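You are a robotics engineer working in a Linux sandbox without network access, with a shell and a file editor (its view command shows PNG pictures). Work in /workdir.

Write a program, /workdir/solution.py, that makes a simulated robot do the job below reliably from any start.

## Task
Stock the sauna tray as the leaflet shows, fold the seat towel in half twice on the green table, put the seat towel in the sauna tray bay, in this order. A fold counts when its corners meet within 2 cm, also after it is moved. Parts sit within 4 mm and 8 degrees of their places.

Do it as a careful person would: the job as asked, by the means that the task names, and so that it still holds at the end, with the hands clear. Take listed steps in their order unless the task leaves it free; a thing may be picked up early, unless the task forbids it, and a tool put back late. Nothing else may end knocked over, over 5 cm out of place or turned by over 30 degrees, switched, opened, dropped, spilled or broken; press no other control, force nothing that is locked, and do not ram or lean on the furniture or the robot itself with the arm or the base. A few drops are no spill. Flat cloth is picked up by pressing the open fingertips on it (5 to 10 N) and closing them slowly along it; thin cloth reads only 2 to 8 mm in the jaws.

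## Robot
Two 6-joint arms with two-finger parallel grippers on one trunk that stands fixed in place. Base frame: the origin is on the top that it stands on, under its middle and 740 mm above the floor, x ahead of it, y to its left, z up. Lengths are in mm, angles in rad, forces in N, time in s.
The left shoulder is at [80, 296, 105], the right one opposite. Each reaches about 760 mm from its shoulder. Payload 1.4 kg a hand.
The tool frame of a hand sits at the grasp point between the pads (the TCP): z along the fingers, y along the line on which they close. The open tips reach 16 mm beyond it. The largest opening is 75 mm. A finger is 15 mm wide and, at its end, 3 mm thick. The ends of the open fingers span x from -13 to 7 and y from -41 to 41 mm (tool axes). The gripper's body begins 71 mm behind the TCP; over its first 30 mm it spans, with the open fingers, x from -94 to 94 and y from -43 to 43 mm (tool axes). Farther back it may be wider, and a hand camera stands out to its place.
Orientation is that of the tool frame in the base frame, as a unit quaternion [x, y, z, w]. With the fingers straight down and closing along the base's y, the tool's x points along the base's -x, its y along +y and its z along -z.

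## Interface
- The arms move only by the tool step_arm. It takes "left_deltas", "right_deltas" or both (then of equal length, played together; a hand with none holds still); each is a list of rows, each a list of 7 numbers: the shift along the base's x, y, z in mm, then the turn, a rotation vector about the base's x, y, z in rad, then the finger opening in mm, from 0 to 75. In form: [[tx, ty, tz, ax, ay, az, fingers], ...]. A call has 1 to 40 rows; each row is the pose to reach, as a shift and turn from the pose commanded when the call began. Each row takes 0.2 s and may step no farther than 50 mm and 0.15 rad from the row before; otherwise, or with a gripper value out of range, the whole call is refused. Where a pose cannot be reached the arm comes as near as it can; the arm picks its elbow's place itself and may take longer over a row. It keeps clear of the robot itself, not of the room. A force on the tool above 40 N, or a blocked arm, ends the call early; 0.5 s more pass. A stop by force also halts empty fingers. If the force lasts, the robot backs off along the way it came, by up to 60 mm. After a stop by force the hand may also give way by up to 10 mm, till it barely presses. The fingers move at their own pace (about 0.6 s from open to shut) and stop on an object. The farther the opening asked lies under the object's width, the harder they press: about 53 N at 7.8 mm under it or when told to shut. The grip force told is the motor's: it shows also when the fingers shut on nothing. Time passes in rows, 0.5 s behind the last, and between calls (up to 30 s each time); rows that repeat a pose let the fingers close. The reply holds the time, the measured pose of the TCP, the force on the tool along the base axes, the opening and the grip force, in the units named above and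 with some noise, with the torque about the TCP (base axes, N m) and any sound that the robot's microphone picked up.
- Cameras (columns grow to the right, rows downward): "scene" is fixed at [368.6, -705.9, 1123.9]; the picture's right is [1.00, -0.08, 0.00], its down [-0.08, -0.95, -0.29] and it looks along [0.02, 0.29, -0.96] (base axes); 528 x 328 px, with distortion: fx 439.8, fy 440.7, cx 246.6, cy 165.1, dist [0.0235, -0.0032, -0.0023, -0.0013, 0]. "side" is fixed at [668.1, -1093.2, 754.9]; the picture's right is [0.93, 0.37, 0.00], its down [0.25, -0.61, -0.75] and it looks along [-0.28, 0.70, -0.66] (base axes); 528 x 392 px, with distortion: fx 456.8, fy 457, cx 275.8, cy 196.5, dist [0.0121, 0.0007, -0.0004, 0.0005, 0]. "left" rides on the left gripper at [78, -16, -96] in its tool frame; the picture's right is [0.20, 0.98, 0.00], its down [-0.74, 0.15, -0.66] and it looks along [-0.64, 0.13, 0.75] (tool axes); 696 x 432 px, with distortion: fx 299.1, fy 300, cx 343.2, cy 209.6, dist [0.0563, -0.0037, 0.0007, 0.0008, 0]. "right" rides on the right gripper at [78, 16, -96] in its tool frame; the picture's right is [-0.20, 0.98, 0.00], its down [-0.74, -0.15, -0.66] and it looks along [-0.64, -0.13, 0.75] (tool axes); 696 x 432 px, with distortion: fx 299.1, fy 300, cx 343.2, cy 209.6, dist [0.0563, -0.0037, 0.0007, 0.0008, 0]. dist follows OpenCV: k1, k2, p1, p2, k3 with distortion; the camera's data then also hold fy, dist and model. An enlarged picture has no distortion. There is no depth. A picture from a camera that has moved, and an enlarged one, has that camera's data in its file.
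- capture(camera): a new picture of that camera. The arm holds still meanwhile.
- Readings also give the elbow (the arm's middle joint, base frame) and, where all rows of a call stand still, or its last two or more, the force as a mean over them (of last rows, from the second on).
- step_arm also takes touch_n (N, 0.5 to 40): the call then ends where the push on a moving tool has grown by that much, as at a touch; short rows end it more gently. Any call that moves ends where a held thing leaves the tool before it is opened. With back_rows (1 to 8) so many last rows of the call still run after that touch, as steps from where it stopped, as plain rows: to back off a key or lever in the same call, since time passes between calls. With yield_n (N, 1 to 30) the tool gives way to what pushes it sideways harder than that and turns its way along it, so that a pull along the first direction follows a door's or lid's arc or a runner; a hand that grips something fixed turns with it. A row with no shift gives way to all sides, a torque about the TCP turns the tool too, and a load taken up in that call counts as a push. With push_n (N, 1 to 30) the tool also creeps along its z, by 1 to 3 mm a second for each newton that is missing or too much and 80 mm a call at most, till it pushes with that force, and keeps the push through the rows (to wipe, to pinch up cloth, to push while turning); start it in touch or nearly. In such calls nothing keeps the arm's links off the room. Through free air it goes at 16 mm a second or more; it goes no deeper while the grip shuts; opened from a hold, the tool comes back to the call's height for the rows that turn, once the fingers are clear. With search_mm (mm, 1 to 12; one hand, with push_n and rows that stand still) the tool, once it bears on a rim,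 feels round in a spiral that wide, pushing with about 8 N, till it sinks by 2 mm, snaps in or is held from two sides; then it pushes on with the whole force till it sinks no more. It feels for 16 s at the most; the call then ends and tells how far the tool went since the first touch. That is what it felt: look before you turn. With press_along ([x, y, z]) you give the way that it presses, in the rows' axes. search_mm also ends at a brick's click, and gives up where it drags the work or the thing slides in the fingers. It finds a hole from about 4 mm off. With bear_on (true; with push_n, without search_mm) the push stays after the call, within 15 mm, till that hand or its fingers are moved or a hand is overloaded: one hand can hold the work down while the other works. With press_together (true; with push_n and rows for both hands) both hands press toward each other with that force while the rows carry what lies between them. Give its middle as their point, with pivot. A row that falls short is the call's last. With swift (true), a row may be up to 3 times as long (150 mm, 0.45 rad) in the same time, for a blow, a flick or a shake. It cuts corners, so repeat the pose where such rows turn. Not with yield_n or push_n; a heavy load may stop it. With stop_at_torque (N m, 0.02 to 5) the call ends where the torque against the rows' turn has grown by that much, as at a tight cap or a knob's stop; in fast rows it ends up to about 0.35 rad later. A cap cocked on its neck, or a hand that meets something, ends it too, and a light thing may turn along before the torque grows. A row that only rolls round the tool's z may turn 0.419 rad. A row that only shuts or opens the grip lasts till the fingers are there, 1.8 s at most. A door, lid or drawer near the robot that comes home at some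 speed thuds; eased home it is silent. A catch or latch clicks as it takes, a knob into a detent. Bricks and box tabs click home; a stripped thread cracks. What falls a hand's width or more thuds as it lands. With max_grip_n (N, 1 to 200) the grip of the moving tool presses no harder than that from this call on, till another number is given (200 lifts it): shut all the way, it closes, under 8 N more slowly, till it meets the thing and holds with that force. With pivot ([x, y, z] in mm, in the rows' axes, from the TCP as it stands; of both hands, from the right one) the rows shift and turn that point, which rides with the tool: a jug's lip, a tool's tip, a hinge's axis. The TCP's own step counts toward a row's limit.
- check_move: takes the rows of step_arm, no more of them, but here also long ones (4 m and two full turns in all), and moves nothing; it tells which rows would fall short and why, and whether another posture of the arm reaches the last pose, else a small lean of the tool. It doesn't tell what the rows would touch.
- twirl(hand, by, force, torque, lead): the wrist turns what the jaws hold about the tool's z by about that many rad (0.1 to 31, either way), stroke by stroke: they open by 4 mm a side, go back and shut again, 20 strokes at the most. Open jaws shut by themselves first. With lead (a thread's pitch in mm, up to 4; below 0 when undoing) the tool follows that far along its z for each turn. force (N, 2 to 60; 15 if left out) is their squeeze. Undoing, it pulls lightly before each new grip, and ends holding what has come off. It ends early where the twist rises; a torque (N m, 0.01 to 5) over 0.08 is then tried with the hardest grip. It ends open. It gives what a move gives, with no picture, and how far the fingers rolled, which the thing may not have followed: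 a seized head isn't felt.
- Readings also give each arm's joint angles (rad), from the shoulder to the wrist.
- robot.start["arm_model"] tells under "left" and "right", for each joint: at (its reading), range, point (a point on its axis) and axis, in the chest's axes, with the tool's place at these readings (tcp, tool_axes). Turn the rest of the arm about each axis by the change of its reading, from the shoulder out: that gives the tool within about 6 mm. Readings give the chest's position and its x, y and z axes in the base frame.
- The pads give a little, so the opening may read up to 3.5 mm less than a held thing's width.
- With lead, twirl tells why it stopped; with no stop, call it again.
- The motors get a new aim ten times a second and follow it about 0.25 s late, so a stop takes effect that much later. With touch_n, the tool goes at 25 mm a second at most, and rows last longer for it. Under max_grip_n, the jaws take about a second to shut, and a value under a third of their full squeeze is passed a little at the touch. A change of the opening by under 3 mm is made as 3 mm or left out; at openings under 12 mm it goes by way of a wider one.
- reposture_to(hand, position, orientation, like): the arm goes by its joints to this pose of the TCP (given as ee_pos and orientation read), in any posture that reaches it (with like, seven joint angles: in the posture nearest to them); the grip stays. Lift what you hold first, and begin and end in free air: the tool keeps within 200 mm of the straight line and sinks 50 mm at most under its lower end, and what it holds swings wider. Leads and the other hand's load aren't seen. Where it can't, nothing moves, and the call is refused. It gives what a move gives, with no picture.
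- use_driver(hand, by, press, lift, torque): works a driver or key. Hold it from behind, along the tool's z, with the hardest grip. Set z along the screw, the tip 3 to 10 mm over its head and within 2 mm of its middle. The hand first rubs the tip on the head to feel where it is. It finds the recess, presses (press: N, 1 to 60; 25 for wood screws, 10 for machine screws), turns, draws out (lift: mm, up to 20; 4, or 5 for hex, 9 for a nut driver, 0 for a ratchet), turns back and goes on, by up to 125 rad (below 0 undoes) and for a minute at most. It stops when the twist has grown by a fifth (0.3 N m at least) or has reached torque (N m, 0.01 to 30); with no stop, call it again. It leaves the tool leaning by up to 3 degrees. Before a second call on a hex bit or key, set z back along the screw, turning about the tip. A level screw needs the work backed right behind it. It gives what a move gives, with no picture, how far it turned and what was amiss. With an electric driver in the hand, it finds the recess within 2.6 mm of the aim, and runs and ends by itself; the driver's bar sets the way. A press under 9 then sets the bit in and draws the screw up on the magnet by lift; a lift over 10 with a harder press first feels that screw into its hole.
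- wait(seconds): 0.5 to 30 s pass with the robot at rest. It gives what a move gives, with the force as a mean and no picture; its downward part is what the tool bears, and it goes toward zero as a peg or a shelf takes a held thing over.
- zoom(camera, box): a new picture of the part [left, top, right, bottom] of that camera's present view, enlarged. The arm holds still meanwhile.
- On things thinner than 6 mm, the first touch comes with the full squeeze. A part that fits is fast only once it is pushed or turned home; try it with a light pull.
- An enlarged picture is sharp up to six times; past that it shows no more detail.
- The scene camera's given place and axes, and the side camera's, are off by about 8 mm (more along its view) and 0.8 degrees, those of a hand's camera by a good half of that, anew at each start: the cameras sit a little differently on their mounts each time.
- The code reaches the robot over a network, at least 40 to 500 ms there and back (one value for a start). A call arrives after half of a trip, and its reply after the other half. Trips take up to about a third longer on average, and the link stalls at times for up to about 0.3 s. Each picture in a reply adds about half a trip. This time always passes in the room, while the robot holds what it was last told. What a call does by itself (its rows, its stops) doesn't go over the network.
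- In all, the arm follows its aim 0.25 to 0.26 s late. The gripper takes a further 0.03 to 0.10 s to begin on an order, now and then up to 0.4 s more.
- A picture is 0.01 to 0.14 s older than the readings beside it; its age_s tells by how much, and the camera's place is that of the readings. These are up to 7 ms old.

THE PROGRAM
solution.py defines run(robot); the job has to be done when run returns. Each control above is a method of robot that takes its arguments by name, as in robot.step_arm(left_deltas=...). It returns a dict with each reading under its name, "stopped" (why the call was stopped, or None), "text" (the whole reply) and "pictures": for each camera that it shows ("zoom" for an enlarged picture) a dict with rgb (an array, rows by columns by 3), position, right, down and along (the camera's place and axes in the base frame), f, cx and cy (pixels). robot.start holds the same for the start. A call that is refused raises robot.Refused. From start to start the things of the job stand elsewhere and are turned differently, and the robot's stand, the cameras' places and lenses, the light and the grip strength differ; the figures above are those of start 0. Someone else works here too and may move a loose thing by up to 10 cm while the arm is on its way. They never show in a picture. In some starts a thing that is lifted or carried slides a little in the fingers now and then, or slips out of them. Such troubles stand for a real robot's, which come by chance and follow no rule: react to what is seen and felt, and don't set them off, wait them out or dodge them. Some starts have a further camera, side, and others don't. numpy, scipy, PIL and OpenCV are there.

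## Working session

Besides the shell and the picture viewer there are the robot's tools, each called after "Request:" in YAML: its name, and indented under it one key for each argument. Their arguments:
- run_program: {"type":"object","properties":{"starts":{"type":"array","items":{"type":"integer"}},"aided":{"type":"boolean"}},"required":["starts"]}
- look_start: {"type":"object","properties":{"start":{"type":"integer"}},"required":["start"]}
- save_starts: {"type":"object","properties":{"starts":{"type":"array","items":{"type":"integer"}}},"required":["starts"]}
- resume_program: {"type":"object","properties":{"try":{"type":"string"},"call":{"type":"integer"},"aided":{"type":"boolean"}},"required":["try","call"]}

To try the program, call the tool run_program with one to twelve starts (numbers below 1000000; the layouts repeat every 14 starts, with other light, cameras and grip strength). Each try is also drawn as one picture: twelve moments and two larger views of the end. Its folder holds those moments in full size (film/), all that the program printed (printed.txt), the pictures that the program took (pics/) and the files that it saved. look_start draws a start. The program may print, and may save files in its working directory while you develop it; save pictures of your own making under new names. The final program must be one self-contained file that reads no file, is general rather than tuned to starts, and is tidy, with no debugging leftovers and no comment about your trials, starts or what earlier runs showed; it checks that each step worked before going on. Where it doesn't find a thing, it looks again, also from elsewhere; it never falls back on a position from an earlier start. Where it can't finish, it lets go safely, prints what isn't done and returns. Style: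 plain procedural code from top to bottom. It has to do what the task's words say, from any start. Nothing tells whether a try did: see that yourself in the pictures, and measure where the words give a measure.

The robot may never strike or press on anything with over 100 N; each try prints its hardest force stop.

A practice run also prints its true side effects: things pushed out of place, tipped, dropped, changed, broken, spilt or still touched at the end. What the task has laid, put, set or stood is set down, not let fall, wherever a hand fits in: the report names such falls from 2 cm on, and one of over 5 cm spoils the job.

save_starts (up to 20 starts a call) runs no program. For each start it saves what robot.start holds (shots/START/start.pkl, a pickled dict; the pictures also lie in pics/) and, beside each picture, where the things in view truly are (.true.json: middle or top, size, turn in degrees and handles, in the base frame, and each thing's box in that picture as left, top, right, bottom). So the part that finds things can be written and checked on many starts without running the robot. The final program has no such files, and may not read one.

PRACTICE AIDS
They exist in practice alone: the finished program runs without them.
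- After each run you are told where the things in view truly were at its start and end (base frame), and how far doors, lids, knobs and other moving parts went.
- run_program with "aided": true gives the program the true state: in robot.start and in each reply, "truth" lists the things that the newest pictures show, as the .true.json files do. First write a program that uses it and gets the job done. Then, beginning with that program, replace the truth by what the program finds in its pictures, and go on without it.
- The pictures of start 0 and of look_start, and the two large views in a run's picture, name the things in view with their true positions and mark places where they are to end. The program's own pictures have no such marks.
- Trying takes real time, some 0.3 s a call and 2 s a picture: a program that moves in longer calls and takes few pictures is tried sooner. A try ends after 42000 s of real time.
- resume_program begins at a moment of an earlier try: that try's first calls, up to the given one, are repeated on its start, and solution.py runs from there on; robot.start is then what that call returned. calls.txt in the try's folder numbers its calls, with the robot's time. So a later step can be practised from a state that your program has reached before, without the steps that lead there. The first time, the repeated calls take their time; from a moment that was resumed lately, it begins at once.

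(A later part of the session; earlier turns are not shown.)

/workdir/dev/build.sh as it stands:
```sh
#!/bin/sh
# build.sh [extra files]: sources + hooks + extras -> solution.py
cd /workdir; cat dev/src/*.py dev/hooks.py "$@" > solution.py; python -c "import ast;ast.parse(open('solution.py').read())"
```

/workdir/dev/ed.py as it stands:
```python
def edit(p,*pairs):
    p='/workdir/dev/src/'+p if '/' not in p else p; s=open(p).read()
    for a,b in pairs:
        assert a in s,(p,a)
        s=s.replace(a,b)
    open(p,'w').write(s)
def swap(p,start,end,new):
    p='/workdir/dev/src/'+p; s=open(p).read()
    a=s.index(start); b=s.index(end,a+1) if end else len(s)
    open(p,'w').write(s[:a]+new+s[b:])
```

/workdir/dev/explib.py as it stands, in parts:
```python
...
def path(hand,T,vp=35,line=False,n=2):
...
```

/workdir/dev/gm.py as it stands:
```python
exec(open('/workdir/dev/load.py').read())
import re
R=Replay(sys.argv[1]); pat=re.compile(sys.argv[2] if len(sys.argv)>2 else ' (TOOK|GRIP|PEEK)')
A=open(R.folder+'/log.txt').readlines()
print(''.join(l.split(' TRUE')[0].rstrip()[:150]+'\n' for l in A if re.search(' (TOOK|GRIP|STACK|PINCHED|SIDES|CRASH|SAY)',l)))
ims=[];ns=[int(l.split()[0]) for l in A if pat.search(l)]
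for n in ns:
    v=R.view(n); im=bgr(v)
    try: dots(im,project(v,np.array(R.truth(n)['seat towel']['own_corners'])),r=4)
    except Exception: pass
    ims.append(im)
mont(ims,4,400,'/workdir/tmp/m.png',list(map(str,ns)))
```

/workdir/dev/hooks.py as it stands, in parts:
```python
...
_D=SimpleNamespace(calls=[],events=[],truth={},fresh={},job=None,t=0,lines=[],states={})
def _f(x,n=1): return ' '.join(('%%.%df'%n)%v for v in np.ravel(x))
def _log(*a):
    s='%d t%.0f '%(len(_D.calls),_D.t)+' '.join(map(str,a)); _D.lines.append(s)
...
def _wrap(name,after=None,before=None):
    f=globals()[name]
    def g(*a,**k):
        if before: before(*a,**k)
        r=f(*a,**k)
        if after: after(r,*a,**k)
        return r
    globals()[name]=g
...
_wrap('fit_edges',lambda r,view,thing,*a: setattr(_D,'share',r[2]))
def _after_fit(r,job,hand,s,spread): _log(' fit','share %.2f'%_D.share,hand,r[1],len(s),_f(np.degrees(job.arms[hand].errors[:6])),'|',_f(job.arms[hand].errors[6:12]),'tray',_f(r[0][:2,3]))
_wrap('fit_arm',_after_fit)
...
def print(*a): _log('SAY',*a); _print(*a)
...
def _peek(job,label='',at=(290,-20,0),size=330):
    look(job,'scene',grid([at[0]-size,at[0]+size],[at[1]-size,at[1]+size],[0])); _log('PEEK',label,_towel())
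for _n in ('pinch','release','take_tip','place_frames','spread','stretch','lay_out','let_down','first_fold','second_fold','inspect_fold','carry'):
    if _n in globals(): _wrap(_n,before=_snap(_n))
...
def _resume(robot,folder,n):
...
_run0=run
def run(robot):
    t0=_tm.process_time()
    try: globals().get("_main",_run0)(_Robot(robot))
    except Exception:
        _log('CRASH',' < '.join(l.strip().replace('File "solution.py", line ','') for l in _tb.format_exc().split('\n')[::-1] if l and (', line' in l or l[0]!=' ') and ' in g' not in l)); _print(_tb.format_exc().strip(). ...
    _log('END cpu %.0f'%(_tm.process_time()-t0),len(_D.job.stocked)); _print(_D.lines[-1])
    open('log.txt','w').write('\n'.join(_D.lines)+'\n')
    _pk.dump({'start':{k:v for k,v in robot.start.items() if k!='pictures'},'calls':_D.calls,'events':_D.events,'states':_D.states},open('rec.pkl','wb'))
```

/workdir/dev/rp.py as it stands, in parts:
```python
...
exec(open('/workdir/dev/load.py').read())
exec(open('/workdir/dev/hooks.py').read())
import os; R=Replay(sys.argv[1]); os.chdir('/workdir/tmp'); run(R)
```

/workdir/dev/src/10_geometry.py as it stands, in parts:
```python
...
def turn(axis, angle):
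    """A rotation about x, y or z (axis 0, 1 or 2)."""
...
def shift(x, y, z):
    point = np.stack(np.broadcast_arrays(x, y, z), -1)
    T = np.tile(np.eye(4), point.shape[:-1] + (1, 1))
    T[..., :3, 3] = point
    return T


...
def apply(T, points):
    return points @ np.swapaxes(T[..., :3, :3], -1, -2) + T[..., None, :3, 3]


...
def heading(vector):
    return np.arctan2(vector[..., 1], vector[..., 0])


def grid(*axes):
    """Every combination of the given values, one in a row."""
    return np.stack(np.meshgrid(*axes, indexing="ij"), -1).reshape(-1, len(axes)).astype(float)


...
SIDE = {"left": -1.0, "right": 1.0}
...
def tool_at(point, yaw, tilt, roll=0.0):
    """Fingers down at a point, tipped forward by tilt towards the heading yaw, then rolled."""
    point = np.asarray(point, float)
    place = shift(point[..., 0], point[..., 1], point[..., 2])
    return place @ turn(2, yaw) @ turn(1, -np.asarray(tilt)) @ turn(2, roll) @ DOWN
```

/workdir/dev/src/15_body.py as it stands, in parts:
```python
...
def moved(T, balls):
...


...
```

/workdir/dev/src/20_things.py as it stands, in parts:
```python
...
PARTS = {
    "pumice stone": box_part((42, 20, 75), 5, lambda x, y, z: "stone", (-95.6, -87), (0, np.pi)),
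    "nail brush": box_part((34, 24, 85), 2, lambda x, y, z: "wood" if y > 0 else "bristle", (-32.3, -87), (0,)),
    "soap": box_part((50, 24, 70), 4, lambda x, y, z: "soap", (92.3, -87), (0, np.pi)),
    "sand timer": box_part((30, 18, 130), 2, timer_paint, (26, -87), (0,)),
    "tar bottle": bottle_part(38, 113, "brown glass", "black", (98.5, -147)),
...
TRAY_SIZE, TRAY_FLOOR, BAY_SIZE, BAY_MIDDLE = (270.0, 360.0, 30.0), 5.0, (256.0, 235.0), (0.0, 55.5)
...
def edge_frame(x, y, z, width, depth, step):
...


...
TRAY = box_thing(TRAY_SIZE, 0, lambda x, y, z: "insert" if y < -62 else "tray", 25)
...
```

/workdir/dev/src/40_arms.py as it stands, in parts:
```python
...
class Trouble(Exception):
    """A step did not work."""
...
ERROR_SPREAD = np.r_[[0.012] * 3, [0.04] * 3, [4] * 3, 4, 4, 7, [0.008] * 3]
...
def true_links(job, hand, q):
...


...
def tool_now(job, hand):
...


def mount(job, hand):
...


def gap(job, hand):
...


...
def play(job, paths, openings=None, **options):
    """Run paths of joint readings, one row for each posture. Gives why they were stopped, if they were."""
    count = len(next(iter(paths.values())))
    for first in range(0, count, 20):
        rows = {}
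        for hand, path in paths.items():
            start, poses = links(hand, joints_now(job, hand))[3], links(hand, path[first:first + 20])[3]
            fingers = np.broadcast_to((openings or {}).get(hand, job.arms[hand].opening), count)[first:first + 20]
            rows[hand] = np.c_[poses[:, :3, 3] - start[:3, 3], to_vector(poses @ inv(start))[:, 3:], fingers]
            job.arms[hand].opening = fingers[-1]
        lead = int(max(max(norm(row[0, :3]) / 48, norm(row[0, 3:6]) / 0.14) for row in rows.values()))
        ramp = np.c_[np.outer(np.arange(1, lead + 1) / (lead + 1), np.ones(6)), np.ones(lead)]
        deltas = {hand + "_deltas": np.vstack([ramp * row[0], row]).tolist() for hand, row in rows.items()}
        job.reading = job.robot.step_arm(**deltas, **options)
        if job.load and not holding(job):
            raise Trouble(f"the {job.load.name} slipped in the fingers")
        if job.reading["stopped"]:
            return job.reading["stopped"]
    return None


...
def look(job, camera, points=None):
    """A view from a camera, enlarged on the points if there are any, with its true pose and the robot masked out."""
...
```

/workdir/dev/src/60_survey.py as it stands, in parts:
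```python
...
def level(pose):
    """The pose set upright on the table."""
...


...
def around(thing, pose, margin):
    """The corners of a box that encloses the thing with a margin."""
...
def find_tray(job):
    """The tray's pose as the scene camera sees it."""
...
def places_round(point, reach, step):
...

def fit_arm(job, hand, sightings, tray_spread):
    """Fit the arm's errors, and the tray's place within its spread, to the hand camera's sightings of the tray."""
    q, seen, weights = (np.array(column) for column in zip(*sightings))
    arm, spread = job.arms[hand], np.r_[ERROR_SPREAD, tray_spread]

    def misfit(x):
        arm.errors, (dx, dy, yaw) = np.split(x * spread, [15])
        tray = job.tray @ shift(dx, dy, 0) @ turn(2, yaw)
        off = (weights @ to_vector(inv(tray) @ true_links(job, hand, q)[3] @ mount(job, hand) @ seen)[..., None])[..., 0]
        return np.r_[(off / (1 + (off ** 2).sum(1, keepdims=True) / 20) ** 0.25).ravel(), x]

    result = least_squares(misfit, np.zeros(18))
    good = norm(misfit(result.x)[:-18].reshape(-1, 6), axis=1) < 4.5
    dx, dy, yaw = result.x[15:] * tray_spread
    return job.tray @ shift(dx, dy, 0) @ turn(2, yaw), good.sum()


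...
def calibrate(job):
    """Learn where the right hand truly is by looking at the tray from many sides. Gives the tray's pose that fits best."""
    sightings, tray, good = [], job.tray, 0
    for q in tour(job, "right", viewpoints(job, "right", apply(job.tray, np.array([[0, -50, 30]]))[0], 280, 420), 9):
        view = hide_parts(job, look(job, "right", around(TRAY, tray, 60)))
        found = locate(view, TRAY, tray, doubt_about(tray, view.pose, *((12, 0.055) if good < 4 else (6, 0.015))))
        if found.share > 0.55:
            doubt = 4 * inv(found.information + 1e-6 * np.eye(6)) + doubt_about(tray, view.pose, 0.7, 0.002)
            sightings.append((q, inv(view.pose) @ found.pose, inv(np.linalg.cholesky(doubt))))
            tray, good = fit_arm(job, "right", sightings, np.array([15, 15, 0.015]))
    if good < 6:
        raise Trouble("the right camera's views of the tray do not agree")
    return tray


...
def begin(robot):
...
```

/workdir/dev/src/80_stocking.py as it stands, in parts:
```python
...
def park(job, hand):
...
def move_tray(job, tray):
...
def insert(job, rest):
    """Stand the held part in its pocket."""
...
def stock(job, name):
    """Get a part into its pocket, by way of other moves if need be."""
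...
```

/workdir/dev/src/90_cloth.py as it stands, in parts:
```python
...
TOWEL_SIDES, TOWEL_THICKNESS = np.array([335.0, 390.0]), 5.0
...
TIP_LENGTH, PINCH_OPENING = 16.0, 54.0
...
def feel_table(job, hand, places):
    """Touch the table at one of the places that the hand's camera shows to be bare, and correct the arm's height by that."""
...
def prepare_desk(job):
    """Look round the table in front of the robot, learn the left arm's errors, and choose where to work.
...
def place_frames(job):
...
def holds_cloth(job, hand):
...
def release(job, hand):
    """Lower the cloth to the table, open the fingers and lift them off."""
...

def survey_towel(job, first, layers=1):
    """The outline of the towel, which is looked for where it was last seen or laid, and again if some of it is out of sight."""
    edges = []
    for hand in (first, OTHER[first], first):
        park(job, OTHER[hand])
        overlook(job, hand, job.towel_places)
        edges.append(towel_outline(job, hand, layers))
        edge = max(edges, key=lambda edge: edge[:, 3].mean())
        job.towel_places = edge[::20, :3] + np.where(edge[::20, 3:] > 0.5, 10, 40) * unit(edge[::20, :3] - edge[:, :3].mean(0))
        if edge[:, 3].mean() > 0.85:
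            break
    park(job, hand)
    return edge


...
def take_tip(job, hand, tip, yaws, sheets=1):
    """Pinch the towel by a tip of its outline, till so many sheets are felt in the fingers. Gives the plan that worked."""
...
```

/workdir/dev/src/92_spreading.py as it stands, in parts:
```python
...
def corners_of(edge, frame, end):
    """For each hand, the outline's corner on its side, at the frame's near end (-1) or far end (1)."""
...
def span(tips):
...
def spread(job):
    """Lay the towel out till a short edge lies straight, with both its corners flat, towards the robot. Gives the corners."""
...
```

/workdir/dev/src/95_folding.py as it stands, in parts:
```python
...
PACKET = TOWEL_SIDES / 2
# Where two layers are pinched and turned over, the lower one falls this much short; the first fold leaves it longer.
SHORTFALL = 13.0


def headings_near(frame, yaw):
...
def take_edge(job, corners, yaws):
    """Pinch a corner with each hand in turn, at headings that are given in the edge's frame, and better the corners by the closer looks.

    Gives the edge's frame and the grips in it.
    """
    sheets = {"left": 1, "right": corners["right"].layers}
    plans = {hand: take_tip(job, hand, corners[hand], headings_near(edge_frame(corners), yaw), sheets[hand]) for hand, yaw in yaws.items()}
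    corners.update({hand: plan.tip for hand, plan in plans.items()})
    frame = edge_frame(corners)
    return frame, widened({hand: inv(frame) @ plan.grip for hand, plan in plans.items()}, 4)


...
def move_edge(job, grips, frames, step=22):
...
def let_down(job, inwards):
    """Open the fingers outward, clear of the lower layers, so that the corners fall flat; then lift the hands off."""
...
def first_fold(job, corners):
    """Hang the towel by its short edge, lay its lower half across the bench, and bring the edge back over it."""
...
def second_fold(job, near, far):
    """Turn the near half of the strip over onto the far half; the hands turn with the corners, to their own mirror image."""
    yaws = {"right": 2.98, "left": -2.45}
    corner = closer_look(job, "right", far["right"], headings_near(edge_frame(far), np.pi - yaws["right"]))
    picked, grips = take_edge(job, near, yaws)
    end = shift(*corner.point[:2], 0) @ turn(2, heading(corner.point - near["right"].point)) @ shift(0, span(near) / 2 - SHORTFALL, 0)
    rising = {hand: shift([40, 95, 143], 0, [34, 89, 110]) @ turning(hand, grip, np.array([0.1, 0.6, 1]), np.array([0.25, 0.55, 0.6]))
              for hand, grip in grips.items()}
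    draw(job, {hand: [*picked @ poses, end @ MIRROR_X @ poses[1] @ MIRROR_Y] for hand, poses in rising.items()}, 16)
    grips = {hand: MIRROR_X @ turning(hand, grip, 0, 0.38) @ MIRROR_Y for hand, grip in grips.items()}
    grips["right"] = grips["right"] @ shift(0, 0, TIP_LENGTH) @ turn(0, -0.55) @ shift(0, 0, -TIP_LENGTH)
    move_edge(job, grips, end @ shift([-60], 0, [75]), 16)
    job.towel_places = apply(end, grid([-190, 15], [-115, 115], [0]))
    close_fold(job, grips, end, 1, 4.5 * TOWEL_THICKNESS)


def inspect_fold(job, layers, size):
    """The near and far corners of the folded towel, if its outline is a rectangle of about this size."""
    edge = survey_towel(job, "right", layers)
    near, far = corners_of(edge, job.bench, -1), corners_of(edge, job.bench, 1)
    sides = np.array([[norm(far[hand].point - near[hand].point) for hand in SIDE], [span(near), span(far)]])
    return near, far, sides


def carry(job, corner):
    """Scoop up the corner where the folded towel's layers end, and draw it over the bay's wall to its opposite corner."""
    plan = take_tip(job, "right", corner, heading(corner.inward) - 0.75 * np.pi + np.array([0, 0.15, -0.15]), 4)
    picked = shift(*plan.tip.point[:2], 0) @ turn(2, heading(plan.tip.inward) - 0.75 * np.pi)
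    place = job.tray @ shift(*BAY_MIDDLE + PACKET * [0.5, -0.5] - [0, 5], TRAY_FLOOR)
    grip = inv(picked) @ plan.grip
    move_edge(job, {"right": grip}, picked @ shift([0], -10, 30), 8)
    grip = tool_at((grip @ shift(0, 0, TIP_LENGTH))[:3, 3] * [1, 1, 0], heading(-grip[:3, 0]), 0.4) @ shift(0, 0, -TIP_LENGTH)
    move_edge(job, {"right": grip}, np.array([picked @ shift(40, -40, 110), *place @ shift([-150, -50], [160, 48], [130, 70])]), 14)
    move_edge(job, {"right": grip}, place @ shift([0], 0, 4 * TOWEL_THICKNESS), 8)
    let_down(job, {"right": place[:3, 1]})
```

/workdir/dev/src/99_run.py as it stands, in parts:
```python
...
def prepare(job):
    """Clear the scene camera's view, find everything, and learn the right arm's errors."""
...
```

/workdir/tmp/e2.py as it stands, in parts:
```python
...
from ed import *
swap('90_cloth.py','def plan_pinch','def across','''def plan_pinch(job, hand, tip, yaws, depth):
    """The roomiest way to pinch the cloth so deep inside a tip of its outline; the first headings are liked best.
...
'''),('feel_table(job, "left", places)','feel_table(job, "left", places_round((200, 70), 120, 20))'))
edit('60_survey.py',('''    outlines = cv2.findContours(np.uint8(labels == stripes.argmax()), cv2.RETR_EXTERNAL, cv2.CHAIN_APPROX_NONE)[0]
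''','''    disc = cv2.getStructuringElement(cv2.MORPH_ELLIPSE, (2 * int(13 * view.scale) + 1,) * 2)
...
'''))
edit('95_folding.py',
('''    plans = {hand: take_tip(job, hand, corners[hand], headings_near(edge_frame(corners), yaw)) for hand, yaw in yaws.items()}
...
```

```bash
cd /workdir && cat dev/src/80_stocking.py
```

```text
# ---------------------------------------------------------------- stocking the tray

GRIP_FORCE = 55
POCKET_DEPTH = TRAY_SIZE[2] - TRAY_FLOOR


def share_in_sight(view, thing, pose):
    return in_sight(view, project(view, apply(pose, thing.skin[:, :3]))).mean()


def sight(job, view, name):
    """A loose part's pose in a view, or None if it is not where it was. In deep shade its outline has to do."""
    part, pose = PARTS[name], job.poses[name]
    view = hide_parts(job, view, pose)
    doubt = resting_doubt(part, pose, 4, 0.1) + doubt_about(pose, view.pose, 1, 0.003)
    outlined, _, share = fit_edges(view, part, pose, pose, doubt, 7)
    by_outline = SimpleNamespace(pose=outlined, share=share, colour=colour_scores(view, part, outlined[None])[0])
    found = max(by_outline, locate(view, part, pose, doubt), key=merit)
    return found.pose if found.share > 0.62 or (merit(found) > 0.7 and found.colour > 0.15) else None


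def park(job, hand):
    if abs(joints_now(job, hand) - PARKED[hand]).max() > 0.05:
        travel(job, hand, PARKED[hand])


def face(job, hand, point, near, far):
    """Take a hand's camera to a nearby view of the point, as much from above as can be."""
    outward = (point - arm_foot(hand)) * [1, 1, 0]
    postures = viewpoints(job, hand, point + unit(outward) * max(220 - norm(outward), 0), near, far)
    slant = true_links(job, hand, postures)[3][:, 2, 2]
    effort = abs(postures - joints_now(job, hand)).sum(1) + abs(postures[:, 4:] - [np.pi / 2, 0]).sum(1) + 3 * slant
    effort += job.rng.uniform(0, 0.6, len(effort))
    travel(job, hand, postures[effort.argmin()])


def forget(job, name):
    job.hints.append(middle_of(PARTS[name], job.poses.pop(name)))


def check_parts(job, camera):
    """Forget the places of loose parts that should be in the camera's view and are not."""
    view = look(job, camera)
    for name, pose in list(job.poses.items()):
        close = norm(pose[:3, 3] - view.pose[:3, 3]) < 1.8 * view.pose[2, 3]
        if name not in job.stocked and close and share_in_sight(hide_parts(job, view, pose), PARTS[name], pose) > 0.7:
            found = sight(job, view if camera in SIDE else look(job, camera, around(PARTS[name], pose, 30)), name)
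            if found is None:
                forget(job, name)
            elif camera in SIDE:
                job.poses[name] = found


def search(job, name):
    """Check tray and parts with the scene camera, and look for what is missing, also from the hand."""
    park(job, "right")
    tray = find_tray(job)
    if norm(around(TRAY, tray, 0) - around(TRAY, job.tray, 0), axis=1).max() > 12:
        move_tray(job, tray)
    check_parts(job, "scene")
    if len(job.poses) < len(PARTS):
        find_parts(job, "scene")
    tour = ((0, 280), (-0.4, 500), (-0.7, 300), (0.7, 300), (0.2, 480), (1.6, 300), (-0.9, 450), (0.9, 480))
    points = 2 * job.hints[-4:] + [arm_foot("right") * [1, 1, 0] + reach * turn(2, bearing)[:3, 0] for bearing, reach in tour]
    job.hints = []
    for point in points:
        if len(job.poses) < len(PARTS):
            face(job, "right", point, 260, 360)
            find_parts(job, "right")
    if name not in job.poses:
        check_pocket(job, name)
    if name not in job.poses:
        raise Trouble(f"the {name} is not to be seen")


def look_over(job, name):
    """Check the loose parts from above the named one, and look anew for those that are not in their places."""
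    if len(job.poses) < len(PARTS):
        search(job, name)
    for _ in range(3):
        face(job, "right", middle_of(PARTS[name], job.poses[name]), 230, 300)
        known = len(job.poses)
        check_parts(job, "right")
        if len(job.poses) < known:
            find_parts(job, "right")
        if len(job.poses) >= known and name in job.poses:
            return
        search(job, name)


def load_pose(job):
    return tool_now(job, "right") @ job.load.held


def tool_for(job, pose):
    """The tool's pose that gives the held part this pose."""
    return pose @ inv(job.load.held)


def slid(job):
    """How much lower the held part is thought to hang than when it was taken."""
    return max((tool_now(job, "right") @ (job.load.taken - job.load.held))[2, 3], 0)


def see_load(job):
    """Note how far the held part has slid down in the fingers, if it clearly has."""
    part, tool, pose = PARTS[job.load.name], tool_now(job, "right"), load_pose(job)
    view = hide_parts(job, look(job, "right"), pose)
    view.scale = view.lens[0, 0] / 130
    downward = [-tool[2, :3], job.load.down] if -tool[2, :3] @ job.load.down < 0.95 else [-tool[2, :3]]
    slides, scores = [length * down * [1, 0, 1] for down in downward for length in range(0, 57, 4)], []
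    for slide in slides:
        pose = tool @ shift(*slide) @ job.load.held
        pose, _, share = fit_edges(view, part, pose, pose, doubt_about(pose, tool, 1, 0.005), 3)
        score = share + colour_scores(view, part, pose[None])[0] + edge_scores(view, outline(view, part, pose), pose[None], 1)[0]
        scores.append(score - 0.2 * (norm(slide) > 5) - 0.08 * (norm(slide) > 0))
    job.load.held, job.load.down = shift(*slides[np.argmax(scores)]) @ job.load.held, downward[0]


def lower(job, hand, *goals, step=3.5):
    """Go gently through these poses till the hand meets something. Tells whether it did."""
    return play(job, paced({hand: straight(job, hand, *goals)}, step), touch_n=7) is not None


def lift(job, hand, height, step=12):
    follow(job, {hand: straight(job, hand, shift(0, 0, height) @ tool_now(job, hand))}, step)


def take(job, plan):
    """Grasp a part and lift it."""
    name, part, opening = plan.name, PARTS[plan.name], min(plan.width + PICK_PLAY, 75)
    job.poses[name] = plan.pick @ inv(plan.grasp)
    travel(job, "right", joints_for(job, "right", backed_off(plan.pick, 55)), opening)
    pose = sight(job, look(job, "right"), name)
    if pose is None or norm(around(part, pose, 0) - around(part, job.poses[name], 0), axis=1).max() > 14:
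        forget(job, name)
        raise Trouble(f"the {name} is no longer where it was")
    follow(job, {"right": straight(job, "right", backed_off(pose @ plan.grasp, 40))}, 15)
    follow(job, {"right": straight(job, "right", pose @ plan.grasp)}, 10)
    settle(job, "right", pose @ plan.grasp, 1.5, 2)
    if norm((tool_now(job, "right") - pose @ plan.grasp)[:3, 3]) > 7:
        job.barred.append(joints_for(job, "right", plan.pick))
        let_go(job, opening)
        raise Trouble(f"the hand did not get down to the {name}")
    set_fingers(job, "right", [0] * 3, max_grip_n=GRIP_FORCE)
    tool = tool_now(job, "right")
    held = shift(0, -middle_of(part, inv(tool) @ pose)[1], 0) @ inv(tool) @ pose
    job.load = SimpleNamespace(name=name, width=plan.width, held=held, taken=held, down=-tool[2, :3])
    if not holding(job):
        job.barred.append(joints_for(job, "right", plan.pick))
        let_go(job, opening)
        raise Trouble(f"the fingers missed the {name}")
    del job.poses[name]
    lift(job, "right", 38)
    see_load(job)


def let_go(job, opening):
    """Open the fingers and draw them back till they are clear, or as far as there is room."""
    job.load = None
    set_fingers(job, "right", [min(opening, 75)] * 2)
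    lengths = np.arange(0, 121, 5)
    path = joints_for(job, "right", backed_off(tool_now(job, "right"), lengths))
    room = clearance(job, "right", path, gap(job, "right"), solids_but(job))
    usable = np.cumprod((joint_room(path) > -0.02) & ((lengths <= 55) | (room > 2)))
    gain = np.minimum(room, 18) + np.minimum(lengths, 55) - 0.03 * lengths
    follow(job, {"right": path[:max(2, np.where(usable, gain, -np.inf).argmax() + 1)]}, 12)


def carry(job, goal):
    """Bring the held part over a pose, high enough to allow for its sliding down on the way, and look at it there."""
    part = PARTS[job.load.name]
    points = apply(job.load.held, np.vstack([part.skin[::7, :3], part.pieces[0][::19]]))
    height, lean = grid([58, 46, 34, 22, 14], [0, 0.15, 0.3]).T
    tool = tool_for(job, goal)
    outward = shift(*tool[:3, 3]) @ turn(2, heading(tool[:3, 3] - arm_foot("right")))
    postures = joints_for(job, "right", shift(0, 0, height) @ outward @ turn(1, -lean) @ inv(outward) @ tool)
    room = clearance(job, "right", postures, job.load.width, solids_but(job), np.c_[points, np.full(len(points), 2)])
    best = (np.minimum(room, 16) + 0.2 * height - 10 * lean).argmax()
    points = np.vstack([points, points - tool[2, :3] * np.clip(room[best] - 12, 0, 25)])
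    travel(job, "right", postures[best], load=np.c_[points, np.full(len(points), 2)])
    see_load(job)


def set_down(job, rest):
    """Put the held part on the table."""
    carry(job, rest)
    lower(job, "right", *tool_for(job, shift(0, 0, [20, -15 - slid(job)]) @ rest), step=4)
    job.poses[job.load.name] = flattened(job, job.load.name, load_pose(job))
    let_go(job, job.load.width + PICK_PLAY)


def move_tray(job, tray):
    job.tray, change = level(tray), level(tray) @ inv(job.tray)
    job.poses.update({name: change @ job.poses[name] for name in job.stocked})


def see_tray(job):
    """The tray's pose as the hand's camera sees it past the held part."""
    view = hide_parts(job, look(job, "right"))
    for piece in PARTS[job.load.name].pieces:
        hide(view, apply(load_pose(job), piece))
    doubt = doubt_about(job.tray, view.pose, 1.5, 0.005) + resting_doubt(TRAY, job.tray, 1.5, 0.008)
    tray, _, share = fit_edges(view, TRAY, job.tray, job.tray, doubt, 7)
    if share < 0.3 and in_sight(view, project(view, apply(tray, TRAY.edges[:, :3]))).sum() > 80:
        raise Trouble("the tray is no longer where it was")
    return tray


def tipped(part, side, stages):
    """Poses of a part over its seat as it leans towards a corner.

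    A stage gives the share of the lean, how far the corner is inside the walls, and how far under the rim.
    """
    lean = np.cross([0, 0, 1], side * (0.2 if part.round else np.minimum(4.5 / part.size, 0.17)))
    corner = side * part.size / 2
    poses = [to_pose([*corner - inset * side + [0, 0, POCKET_DEPTH - sunk], *share * lean]) for share, inset, sunk in stages]
    return poses @ shift(*-corner)


def roomiest_sides(job, seated):
    """The corners towards which the held part can lean over its pocket, those with the most room first."""
    part = PARTS[job.load.name]
    sides = rings([(1, 0)], 8) if part.round else grid([-1, 1], [-1, 1], [0])
    tools = tool_for(job, seated @ [tipped(part, side, [(1, 4, -6), (1, -4, 4)]) for side in sides])
    top = apply(job.load.held, part.pieces[0][part.pieces[0][:, 2] > 40])
    room = clearance(job, "right", joints_for(job, "right", tools), job.load.width, solids_but(job), np.c_[top, 0 * top[:, 0]]).min(1)
    return sides[np.argsort(-room)][:(room > min(room.max() - 1, 6)).sum()]


def tip_in(job, seat, side):
    """Dip the held part into its pocket by a corner, draw it against the walls, right it and lower it.

    Gives how deep it went in, or 0 if it strayed from the pocket.
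    """
    part, seated, doubtful = PARTS[job.load.name], job.tray @ seat, slid(job)
    high, low, dipped = tipped(part, side, [(1, 4.5, -11), (1, 4.5, -5), (1, 4.5, 13 + doubtful)])
    if not lower(job, "right", tool_for(job, seated @ high), step=5):
        seated = see_tray(job) @ seat
        lower(job, "right", *tool_for(job, seated @ [low, dipped]), step=3)
    beyond = POCKET_DEPTH - apply(inv(seated) @ load_pose(job), side[None] * part.size / 2)[0, 2] - 3.5
    felt = beyond if beyond < 4 else min(beyond, doubtful)
    job.load.held = inv(tool_now(job, "right")) @ shift(0, 0, felt) @ load_pose(job)
    stages = [(1, 1, 3), (1, -3, 3), (1, -6, 3.5), *np.linspace((0.8, -6, 4), (0, -6, 6), 6), (0, -4, 7), (0, -2, 7), (0, -1, 7)]
    poses = tool_for(job, shift(0, 0, felt - beyond) @ seated @ tipped(part, side, stages))
    play(job, {"right": reachable(job, "right", poses)}, touch_n=22)
    for drop, step in ((7, 2), (32, 3.5), (14, 3.5)):
        lower(job, "right", shift(0, 0, -drop) @ tool_now(job, "right"), step=step)
        *aside, height = (inv(seated) @ load_pose(job))[:3, 3]
        if norm(aside) > 9 or not 4 < height < POCKET_DEPTH - 5:
            break
    return (POCKET_DEPTH - height) * (norm(aside) < 9)


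def seat_merits(job, view, name):
    """How well the view shows the part standing in its pocket, and standing on the rim."""
    part, pose, merits = PARTS[name], pocket_pose(job, name), []
    view = hide_parts(job, view, pose)
    view.floor, view.scale = TRAY_SIZE[2] + 2, view.lens[0, 0] / norm((pose - view.pose)[:3, 3])
    for height in (0, POCKET_DEPTH):
        raised = shift(0, 0, height) @ pose
        raised, _, share = fit_edges(view, part, raised, raised, doubt_about(raised, raised, (2.5, 2.5, 1.5), 0.02), 6)
        merits.append(share + colour_scores(view, part, raised[None])[0] + edge_scores(view, outline(view, part, raised), raised[None], 1)[0])
    return merits


def check_pocket(job, name):
    """Look at a part's pocket, from up to three places, and note whether the part stands in it."""
    pose, merits = pocket_pose(job, name), []
    job.poses[name] = pose
    for reach in (200, 260, 320):
        face(job, "right", middle_of(PARTS[name], pose), reach, reach + 60)
        merits.append(seat_merits(job, look(job, "right", around(PARTS[name], pose, 45)), name))
        seated, raised = np.mean(merits, 0)
        if seated > max(1.0, raised + 0.15) or seated < 0.4:
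            break
    job.stocked = [other for other in job.stocked if other != name]
    if seated > max(0.8, raised):
        job.stocked.append(name)
    else:
        del job.poses[name]


def insert(job, rest):
    """Stand the held part in its pocket."""
    name, seat = job.load.name, inv(job.tray) @ rest
    carry(job, shift(0, 0, POCKET_DEPTH) @ rest)
    for attempt in range(4):
        sides = roomiest_sides(job, job.tray @ seat)
        if tip_in(job, seat, sides[attempt % len(sides)]) > POCKET_DEPTH - 8:
            job.poses[name] = pocket_pose(job, name)
            let_go(job, job.load.width + RELEASE_PLAY)
            return check_pocket(job, name)
        lift(job, "right", max(TRAY_SIZE[2] - load_pose(job)[2, 3], 0) + 14, 8)
    raise Trouble(f"the {name} does not go into its pocket")


def note_slip(job):
    """A bottle that slips may stay caught by its cap; anything else has fallen where the hand is."""
    part = PARTS[job.load.name]
    if part.round and 15 < gap(job, "right") < job.load.width:
        job.load.held = job.load.held @ shift(0, 0, inv(job.load.held)[2, 3] - part.size[2] - 3)
        job.load.width, job.load.taken = gap(job, "right") + 1, job.load.held @ shift(0, 0, 8)
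    else:
        job.hints.append(middle_of(part, load_pose(job)) * [1, 1, 0])
        job.load = None
        set_fingers(job, "right", [gap(job, "right") + 8])


def recover(job, name):
    """After trouble, get the hand clear, put down what it holds, and look at everything again."""
    over_pocket = job.load and norm((load_pose(job) - pocket_pose(job, job.load.name))[:2, 3]) < 60
    if job.load and not holding(job):
        note_slip(job)
    for height in (40, 20):
        raised = joints_for(job, "right", shift(0, 0, height) @ tool_now(job, "right"))
        if tool_now(job, "right")[2, 3] < 140 and joint_room(raised) > 0:
            play(job, paced({"right": np.array([joints_now(job, "right"), raised])}, 10))
    if job.load:
        plan = plan_move(job, job.load.name, [part_solid(job.load.name, pocket_pose(job, job.load.name))], job.load.held)
        if not np.isfinite(plan.score):
            raise Trouble(f"there is no place to put down the {job.load.name}")
        set_down(job, plan.rest)
    elif over_pocket:
        check_pocket(job, name)
    search(job, name)


def stock(job, name):
    """Get a part into its pocket, by way of other moves if need be."""
    troubles, troubled = [], False
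    for _ in range(18):
        try:
            if troubled:
                recover(job, name)
            if name not in job.stocked:
                look_over(job, name)
            if name not in job.stocked:
                plan, troubled = plan_step(job, name), False
                take(job, plan)
                (insert if plan.pocket else set_down)(job, plan.rest)
        except Trouble as trouble:
            troubles.append(str(trouble))
            if troubles.count(str(trouble)) > 3:
                raise
            print(f"Trying again: {trouble}.")
            troubled = True
        if name in job.stocked:
            return
    raise Trouble(f"the {name} could not be stocked")
```

```bash
cd /workdir && python - <<'E'
import sys; sys.path.insert(0,'/workdir/dev')
from ed import *
edit('20_things.py',("edge_frame(","edge_rectangle("))
edit('40_arms.py',("        job.reading = job.robot.step_arm(**deltas, **options)\n","""        try:
            job.reading = job.robot.step_arm(**deltas, **options)
        except job.robot.Refused as refusal:
            raise Trouble(f"the robot refused a move ({refusal})") from None
"""))
edit('60_survey.py',("def fit_arm(job, hand, sightings, tray_spread):\n    \"\"\"Fit the arm's errors, and the tray's place within its spread, to the hand camera's sightings of the tray.\"\"\"",
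 "def fit_arm(job, sightings):\n    \"\"\"Fit the right arm's errors, and the tray's place, to the hand camera's sightings of the tray.\"\"\""),
 ("    arm, spread = job.arms[hand], np.r_[ERROR_SPREAD, tray_spread]","    arm, spread = job.arms[\"right\"], np.r_[ERROR_SPREAD, 15, 15, 0.015]"),
 ("true_links(job, hand, q)[3] @ mount(job, hand) @ seen","true_links(job, \"right\", q)[3] @ mount(job, \"right\") @ seen"),
 ("    dx, dy, yaw = result.x[15:] * tray_spread","    dx, dy, yaw = (result.x * spread)[15:]"),
 ("fit_arm(job, \"right\", sightings, np.array([15, 15, 0.015]))","fit_arm(job, sightings)"))
edit('/workdir/dev/hooks.py',("def _after_fit(r,job,hand,s,spread): _log(","def _after_fit(r,job,s,hand='right'): _log("),("'inspect_fold','carry')","'inspect_fold','stow','fold_towel','prepare_desk','free_hands')"))
swap('95_folding.py','def inspect_fold',None,'''def inspect_fold(job, layers, size):
    """The near and far corners of the folded towel, if its outline is a rectangle of about this size."""
    for hand in ("right", "left"):
        edge = survey_towel(job, hand, layers)
        near, far = corners_of(edge, job.bench, -1), corners_of(edge, job.bench, 1)
        sides = np.array([[norm(far[side].point - near[side].point) for side in SIDE], [span(near), span(far)]])
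        if abs(sides.T - size).max() < 24:
            return near, far
    raise Trouble("the fold is not even")


def fold_towel(job):
    """Spread the towel and fold it in half twice. Gives the corner at which its own corners meet."""
    first_fold(job, spread(job))
    second_fold(job, *inspect_fold(job, 2, [TOWEL_SIDES[0], PACKET[1]]))
    return inspect_fold(job, 4, PACKET)[1]["right"]


def stow(job, corner):
    """Scoop up the corner where the folded towel's layers end, and draw it over the bay's wall to its opposite corner."""
    check_tray(job)
    plan = take_tip(job, "right", corner, heading(corner.inward) - 0.75 * np.pi + np.array([0, 0.15, -0.15]), 4)
    picked = shift(*plan.tip.point[:2], 0) @ turn(2, heading(plan.tip.inward) - 0.75 * np.pi)
    place = job.tray @ shift(*BAY_MIDDLE + PACKET * [0.5, -0.5] - [14, 2], TRAY_FLOOR)
    grip = inv(picked) @ plan.grip
    move_edge(job, {"right": grip}, picked @ shift([0], -10, 30), 8)
    grip = tool_at((grip @ shift(0, 0, TIP_LENGTH))[:3, 3] * [1, 1, 0], heading(-grip[:3, 0]), 0.3) @ shift(0, 0, -TIP_LENGTH)
    move_edge(job, {"right": grip}, np.array([picked @ shift(40, -40, 110), *place @ shift([-150, -50], [160, 48], [130, 70])]), 14)
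    move_edge(job, {"right": grip}, place @ shift([0], 0, 4 * TOWEL_THICKNESS), 8)
    let_down(job, {"right": place[:3, 1]})
    park(job, "right")
''')
edit('95_folding.py',("@ shift(0, span(near) / 2 - SHORTFALL, 0)","@ shift(SHEAR, span(near) / 2 - SHORTFALL, 0)"),
 ("SHORTFALL = 13.0","SHORTFALL = 13.0\n# The upper layers slip back this far on the way into the bay; the second fold lays them as far ahead.\nSHEAR = 5.0"))
edit('80_stocking.py',('''def search(job, name):
    """Check tray and parts with the scene camera, and look for what is missing, also from the hand."""
    park(job, "right")
    tray = find_tray(job)
    if norm(around(TRAY, tray, 0) - around(TRAY, job.tray, 0), axis=1).max() > 12:
        move_tray(job, tray)
''','''def check_tray(job):
    """Look whether the tray, with what stands in it, has been moved."""
    park(job, "right")
    tray = find_tray(job)
    if norm(around(TRAY, tray, 0) - around(TRAY, job.tray, 0), axis=1).max() > 12:
        job.tray, change = level(tray), level(tray) @ inv(job.tray)
        job.poses.update({name: change @ job.poses[name] for name in job.stocked})


def search(job, name):
    """Check tray and parts with the scene camera, and look for what is missing, also from the hand."""
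    check_tray(job)
'''),('''def move_tray(job, tray):
    job.tray, change = level(tray), level(tray) @ inv(job.tray)
    job.poses.update({name: change @ job.poses[name] for name in job.stocked})


''',''))
edit('90_cloth.py',('''def survey_towel(''','''def free_hands(job):
    """Put down what the hands hold of the towel, and raise them off the table."""
    for hand in SIDE:
        if holds_cloth(job, hand) or tool_now(job, hand)[2, 3] < 60:
            release(job, hand)


def survey_towel('''))
swap('99_run.py','def run(robot)',None,'''def finish_towel(job):
    """Fold the towel and lay it in the bay, beginning anew when a step goes wrong."""
    for attempt in range(5):
        try:
            free_hands(job)
            return stow(job, fold_towel(job))
        except Trouble as trouble:
            print(f"Trying again: {trouble}.")
    raise Trouble("the towel could not be folded")


def run(robot):
    job = begin(robot)
    prepare(job)
    for name in PARTS:
        stock(job, name)
    prepare_desk(job)
    finish_towel(job)
''')
E
grep -n "move_tray" dev/src/*.py dev/hooks.py; cat dev/src/*.py | grep -o "^def [a-z_]*" | sort | uniq -d
cat > dev/xlib.py <<'E'


def _zoom(job,hand): look(job,hand,tool_now(job,hand)[:3,3]+grid([-55,55],[-55,55],[-25,10]))
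def _aided(): return 'seat towel' in _D.truth
def _near(job,h,label):
    _zoom(job,h); t=_D.fresh.get('seat towel')
    if t:
        c=apply(inv(tool_now(job,h)),np.array(t['own_corners'])); i=np.where(norm(c,axis=1)<70)[0]
        _log(label,h,i,' | '.join(_f(x,0) for x in c[i]),'gap',gap(job,h))
def _grips(job,*a):
    if holds_cloth(job,'right'): _near(job,'right','GRIP')
_wrap('let_down',before=_grips)
_wrap('pinch',lambda r,job,p:_near(job,p.hand,'TOOK'))
def _report(job,label,frame):
    t=_D.fresh.get('seat towel')
    if not t: return
    C=np.array(t['own_corners']); c=(C-C.mean(0))@frame[:3,:3]; c[:,2]=C[:,2]; c=c[np.argsort(c[:,2])]
    if label=='fold1':
        c=c[np.argsort(c[:,0])]; _log('STACK',label,'top-bottom near',_f((c[1]-c[0])*np.sign(c[1,2]-c[0,2]),0),'far',_f((c[3]-c[2])*np.sign(c[3,2]-c[2,2]),0))
    else: _log('STACK',label,' | '.join(_f(x,0) for x in c),'max %.0f'%norm(c[:,None,:2]-c[:,:2],axis=2).max())
def _after_inspect(r,job,layers,size):
    near,far=r; _log('SIDES',_f([norm(far[h].point-near[h].point) for h in SIDE]+[span(near),span(far)],0)); _report(job,'fold%d'%(layers//2),job.bench)
    if layers==4: _peek(job,at=(390,-100,0),size=130)
_wrap('inspect_fold',_after_inspect)
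def _after_stow(r,job,*a): _peek(job,at=(540,-460,0),size=180); _report(job,'bay',job.tray)
_wrap('stow',_after_stow)
_wrap('choose_tips',lambda r,job,e:_log('CHOSE',{h:_f(t.point[:2],0) for h,t in r.items()}))
_wrap('stretch',lambda r,job:_log('STRETCH %.0f'%(2*r)))
E
cat > dev/x7.py <<'E'
def _main(robot):
    job=_resume(robot,'025_start2',304)
    job.wall_foot = job.wall_foot[::4]
    feel_table(job, "left", places_round((200, 70), 120, 20))
    job.towel_places, job.towel = places_round(inv(job.towel.inverse)[:2, 3], 120, 120), None
    place_frames(job)
    finish_towel(job)
E
sed -i 's/(TOOK|GRIP|STACK|PINCHED|SIDES|CRASH|SAY)/(TOOK|GRIP|STACK|SIDES|CRASH|SAY|CHOSE|STRETCH)/' dev/gm.py
sh dev/build.sh dev/xlib.py dev/x7.py; cat dev/looks.py; python - <<'E'
import pickle
r=pickle.load(open('/workdir/runs/025_start2/rec.pkl','rb')); print(list(r['states'])[-4:],len(r['calls']))
E
tail -3 runs/025_start2/calls.txt
```

```text
# looks.py run cols width first last [camera]: montage of overlays with true towel corners
exec(open('/workdir/dev/load.py').read())
R=Replay(sys.argv[1]);a,b=int(sys.argv[4]),int(sys.argv[5])
ns=[n for n,e in R.looks.items() if a<=n<=b and (len(sys.argv)<7 or e[2] in sys.argv[6])]
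ims=[]
for n in ns:
    v=R.view(n); im=bgr(v); t=R.truth(n).get('seat towel')
    for e in R.rec['events']:
        if e[1]==n and e[0]=='outline':
            dots(im,project(v,e[2][e[2][:,3]>.5,:3][::2]),(0,255,255)); dots(im,project(v,e[2][e[2][:,3]<=.5,:3][::2]),(255,0,255))
        if e[1]==n and e[0]=='corner':
            c=e[2]; P=project(v,np.vstack([c.point,c.point+c.edges*c.runs[:,None]])).astype(int)
            for k in (1,2): cv2.line(im,tuple(P[0].tolist()),tuple(P[k].tolist()),(0,255,0) if c.square else (255,255,255),1)
    if t and 'own_corners' in t:
        for i,p in enumerate(project(v,np.array(t['own_corners']))):
            if abs(p).max()<3000: dots(im,p,(0,0,255),3); cv2.putText(im,str(i),(int(p[0])+4,int(p[1])-4),0,.6,(0,0,255),2)
    ims.append(im)
mont(ims,int(sys.argv[2]),int(sys.argv[3]),'/workdir/tmp/m.png',['%d %s'%(n,R.looks[n][2]) for n in ns])
[(267, 'resume'), (304, 'find_desk'), (306, 'take_tip')] 306
304 534.9 s capture
305 537.7 s step_arm
306 537.9 s capture
```

Request:
resume_program:
  try: "025_start2"
  call: 304
  aided: true

```text
start 2: the program ran to its end; ended at 554 s after 12 calls; force stops 0; side effects: none; picture: runs/059_start2/film.png
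truly, at the start (base frame, mm): tar shampoo bottle middle [453.0, -198.0, 57.0], turned -25.0 degrees; lotion bottle middle [154.0, -330.0, 52.0], turned 131.0 degrees; birch scent bottle middle [250.0, -316.0, 49.0], turned -47.0 degrees; sauna honey bottle middle [179.0, -428.0, 40.0], turned -138.0 degrees; tar soap bar middle [300.0, -375.0, 35.0], turned 103.0 degrees; sauna sand timer middle [482.0, -267.0, 9.0], turned -44.0 degrees; nail brush middle [354.0, -253.0, 43.0], turned -136.0 degrees; pumice stone middle [242.0, -461.0, 38.0], turned 78.0 degrees; seat towel middle [217.0, -139.0, 21.0], its own corners [[182.0, -137.0, 3.0], [99.0, -172.0, 3.0], [236.0, -263.0, 3.0], [270.0, 8.0, 3.0]], 29% lying open; green table top [375.0, -191.0, 0.0], turned -45.0 degrees; sauna tray bay top [541.0, -463.0, 5.0], turned -45.0 degrees; sauna tray middle [502.0, -502.0, 15.0], turned -45.0 degrees
truly, at the end (base frame, mm): tar shampoo bottle middle [466.0, -675.0, 63.0], turned -69.0 degrees; lotion bottle middle [330.0, -537.0, 58.0], turned 11.0 degrees; birch scent bottle middle [420.0, -629.0, 55.0], turned 147.0 degrees; sauna honey bottle middle [378.0, -584.0, 46.0], turned 117.0 degrees; tar soap bar middle [504.0, -628.0, 41.0], turned 135.0 degrees; sauna sand timer middle [458.0, -583.0, 71.0], turned -45.0 degrees; nail brush middle [418.0, -540.0, 49.0], turned -45.0 degrees; pumice stone middle [372.0, -497.0, 44.0], turned 134.0 degrees; seat towel middle [217.0, -139.0, 21.0], its own corners [[182.0, -137.0, 3.0], [99.0, -172.0, 3.0], [236.0, -263.0, 3.0], [270.0, 8.0, 3.0]], 29% lying open; green table top [375.0, -191.0, 0.0], turned -45.0 degrees; sauna tray bay top [541.0, -463.0, 5.0], turned -45.0 degrees
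AttributeError: 'NoneType' object has no attribute 'inverse'
316 t554 END cpu 1 8
```

```bash
cd /workdir; python dev/gm.py 059_start2 ' outline'
```

```text
316 t554 CRASH AttributeError: 'NoneType' object has no attribute 'inverse' < 2365, in _main < 2327, in run < Traceback (most recent call last):
Traceback (most recent call last):
  File "/workdir/dev/gm.py", line 12, in <module>
    mont(ims,4,400,'/workdir/tmp/m.png',list(map(str,ns)))
    ~~~~^^^^^^^^^^^^^^^^^^^^^^^^^^^^^^^^^^^^^^^^^^^^^^^^^^
  File "/workdir/dev/mont.py", line 4, in mont
    h=int(w*ims[0].shape[0]/ims[0].shape[1])
            ~~~^^^
IndexError: list index out of range
```

```bash
cd /workdir && sed -i 's/    job.wall_foot = job.wall_foot\[::4\]/    job.towel=solid(shift(217,-139,0),(200,240,50),90)/' dev/x7.py && sh dev/build.sh dev/xlib.py dev/x7.py
```

```text
(no output)
```

Request:
resume_program:
  try: "025_start2"
  call: 304
  aided: true

```text
start 2: the program ran to its end; ended at 1020 s after 228 calls; force stops 0; side effects: st cloth is still touched; picture: runs/060_start2/film.png
truly, at the start (base frame, mm): tar shampoo bottle middle [453.0, -198.0, 57.0], turned -25.0 degrees; lotion bottle middle [154.0, -330.0, 52.0], turned 131.0 degrees; birch scent bottle middle [250.0, -316.0, 49.0], turned -47.0 degrees; sauna honey bottle middle [179.0, -428.0, 40.0], turned -138.0 degrees; tar soap bar middle [300.0, -375.0, 35.0], turned 103.0 degrees; sauna sand timer middle [482.0, -267.0, 9.0], turned -44.0 degrees; nail brush middle [354.0, -253.0, 43.0], turned -136.0 degrees; pumice stone middle [242.0, -461.0, 38.0], turned 78.0 degrees; seat towel middle [217.0, -139.0, 21.0], its own corners [[182.0, -137.0, 3.0], [99.0, -172.0, 3.0], [236.0, -263.0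, 3.0], [270.0, 8.0, 3.0]], 29% lying open; green table top [375.0, -191.0, 0.0], turned -45.0 degrees; sauna tray bay top [541.0, -463.0, 5.0], turned -45.0 degrees; sauna tray middle [502.0, -502.0, 15.0], turned -45.0 degrees
truly, at the end (base frame, mm): tar shampoo bottle middle [466.0, -675.0, 63.0], turned -69.0 degrees; lotion bottle middle [330.0, -537.0, 58.0], turned 11.0 degrees; birch scent bottle middle [420.0, -629.0, 55.0], turned 147.0 degrees; sauna honey bottle middle [378.0, -584.0, 46.0], turned 117.0 degrees; tar soap bar middle [504.0, -628.0, 41.0], turned 135.0 degrees; sauna sand timer middle [458.0, -583.0, 71.0], turned -45.0 degrees; nail brush middle [418.0, -540.0, 49.0], turned -45.0 degrees; pumice stone middle [372.0, -497.0, 44.0], turned 134.0 degrees; seat towel middle [406.0, -64.0, 14.0], its own corners [[426.0, 81.0, 15.0], [445.0, -234.0, 24.0], [279.0, -96.0, 14.0], [389.0, 75.0, 26.0]], 35% lying open; green table top [375.0, -191.0, 0.0], turned -45.0 degrees; sauna tray bay top [541.0, -463.0, 5.0], turned -45.0 degrees; leaflet middle [753.0, -277.0, 133.0], turned -45.0 degrees; sauna tray middle [502.0, -502.0, 15.0], turned -45.0 degrees
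Trying again: no room for the right arm at its goal.
Trying again: the fold is not even.
Trying again: the arms would meet.
Trying again: the right hand has no room to pinch the towel.
Trying again: the arms would meet.
<run_path>.Trouble: the towel could not be folded
532 t1019 END cpu 9 8
```

```bash
cd /workdir; python dev/gm.py 060_start2 ' outline'; python dev/looks.py 060_start2 4 400 305 999 >/dev/null
```

```text
321 t566 CHOSE {'left': '263 9', 'right': '235 -261'}
332 t584 TOOK left [3] 8 -3 9 gap 4.1
344 t604 TOOK right [2] 3 -1 5 gap 2.7
346 t612 STRETCH
353 t629 STRETCH 319
373 t674 TOOK left [0] -2 -1 4 gap 2.4
373 t674 SAY Trying again: no room for the right arm at its goal.
387 t703 TOOK left [0] -1 -2 1 gap 2.7
398 t721 TOOK right [1] -9 1 14 gap 4.9
412 t751 GRIP right [1 2] -11 -0 12 | -18 -26 27 gap 2.7
425 t787 SAY Trying again: the fold is not even.
428 t794 CHOSE {'left': '208 75', 'right': '136 -119'}
439 t812 TOOK left []  gap 3.8
449 t834 TOOK right [0 3] 18 2 -5 | 14 -1 -1 gap 4.3
449 t834 SAY Trying again: the arms would meet.
458 t862 CHOSE {'left': '140 -95', 'right': '437 -236'}
466 t875 TOOK left [0 3] 3 1 8 | -0 1 17 gap 3.0
475 t894 TOOK right [1 2] 4 -4 6 | -2 -4 13 gap 6.2
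476 t896 STRETCH
481 t909 STRETCH 288
497 t954 CHOSE {'left': '329 50', 'right': '233 -108'}
507 t971 TOOK left []  gap 2.7
507 t971 SAY Trying again: the right hand has no room to pinch the towel.
513 t986 CHOSE {'left': '247 -93', 'right': '499 -212'}
522 t1000 TOOK left [2] -0 2 4 gap 3.0
532 t1019 TOOK right [1] -33 -27 -4 gap 1.9
532 t1019 SAY Trying again: the arms would meet.
532 t1019 CRASH <run_path>.Trouble: the towel could not be folded < 2208, in finish_towel < 2367, in _main < 2327, in run < Traceback (most recent cal
```

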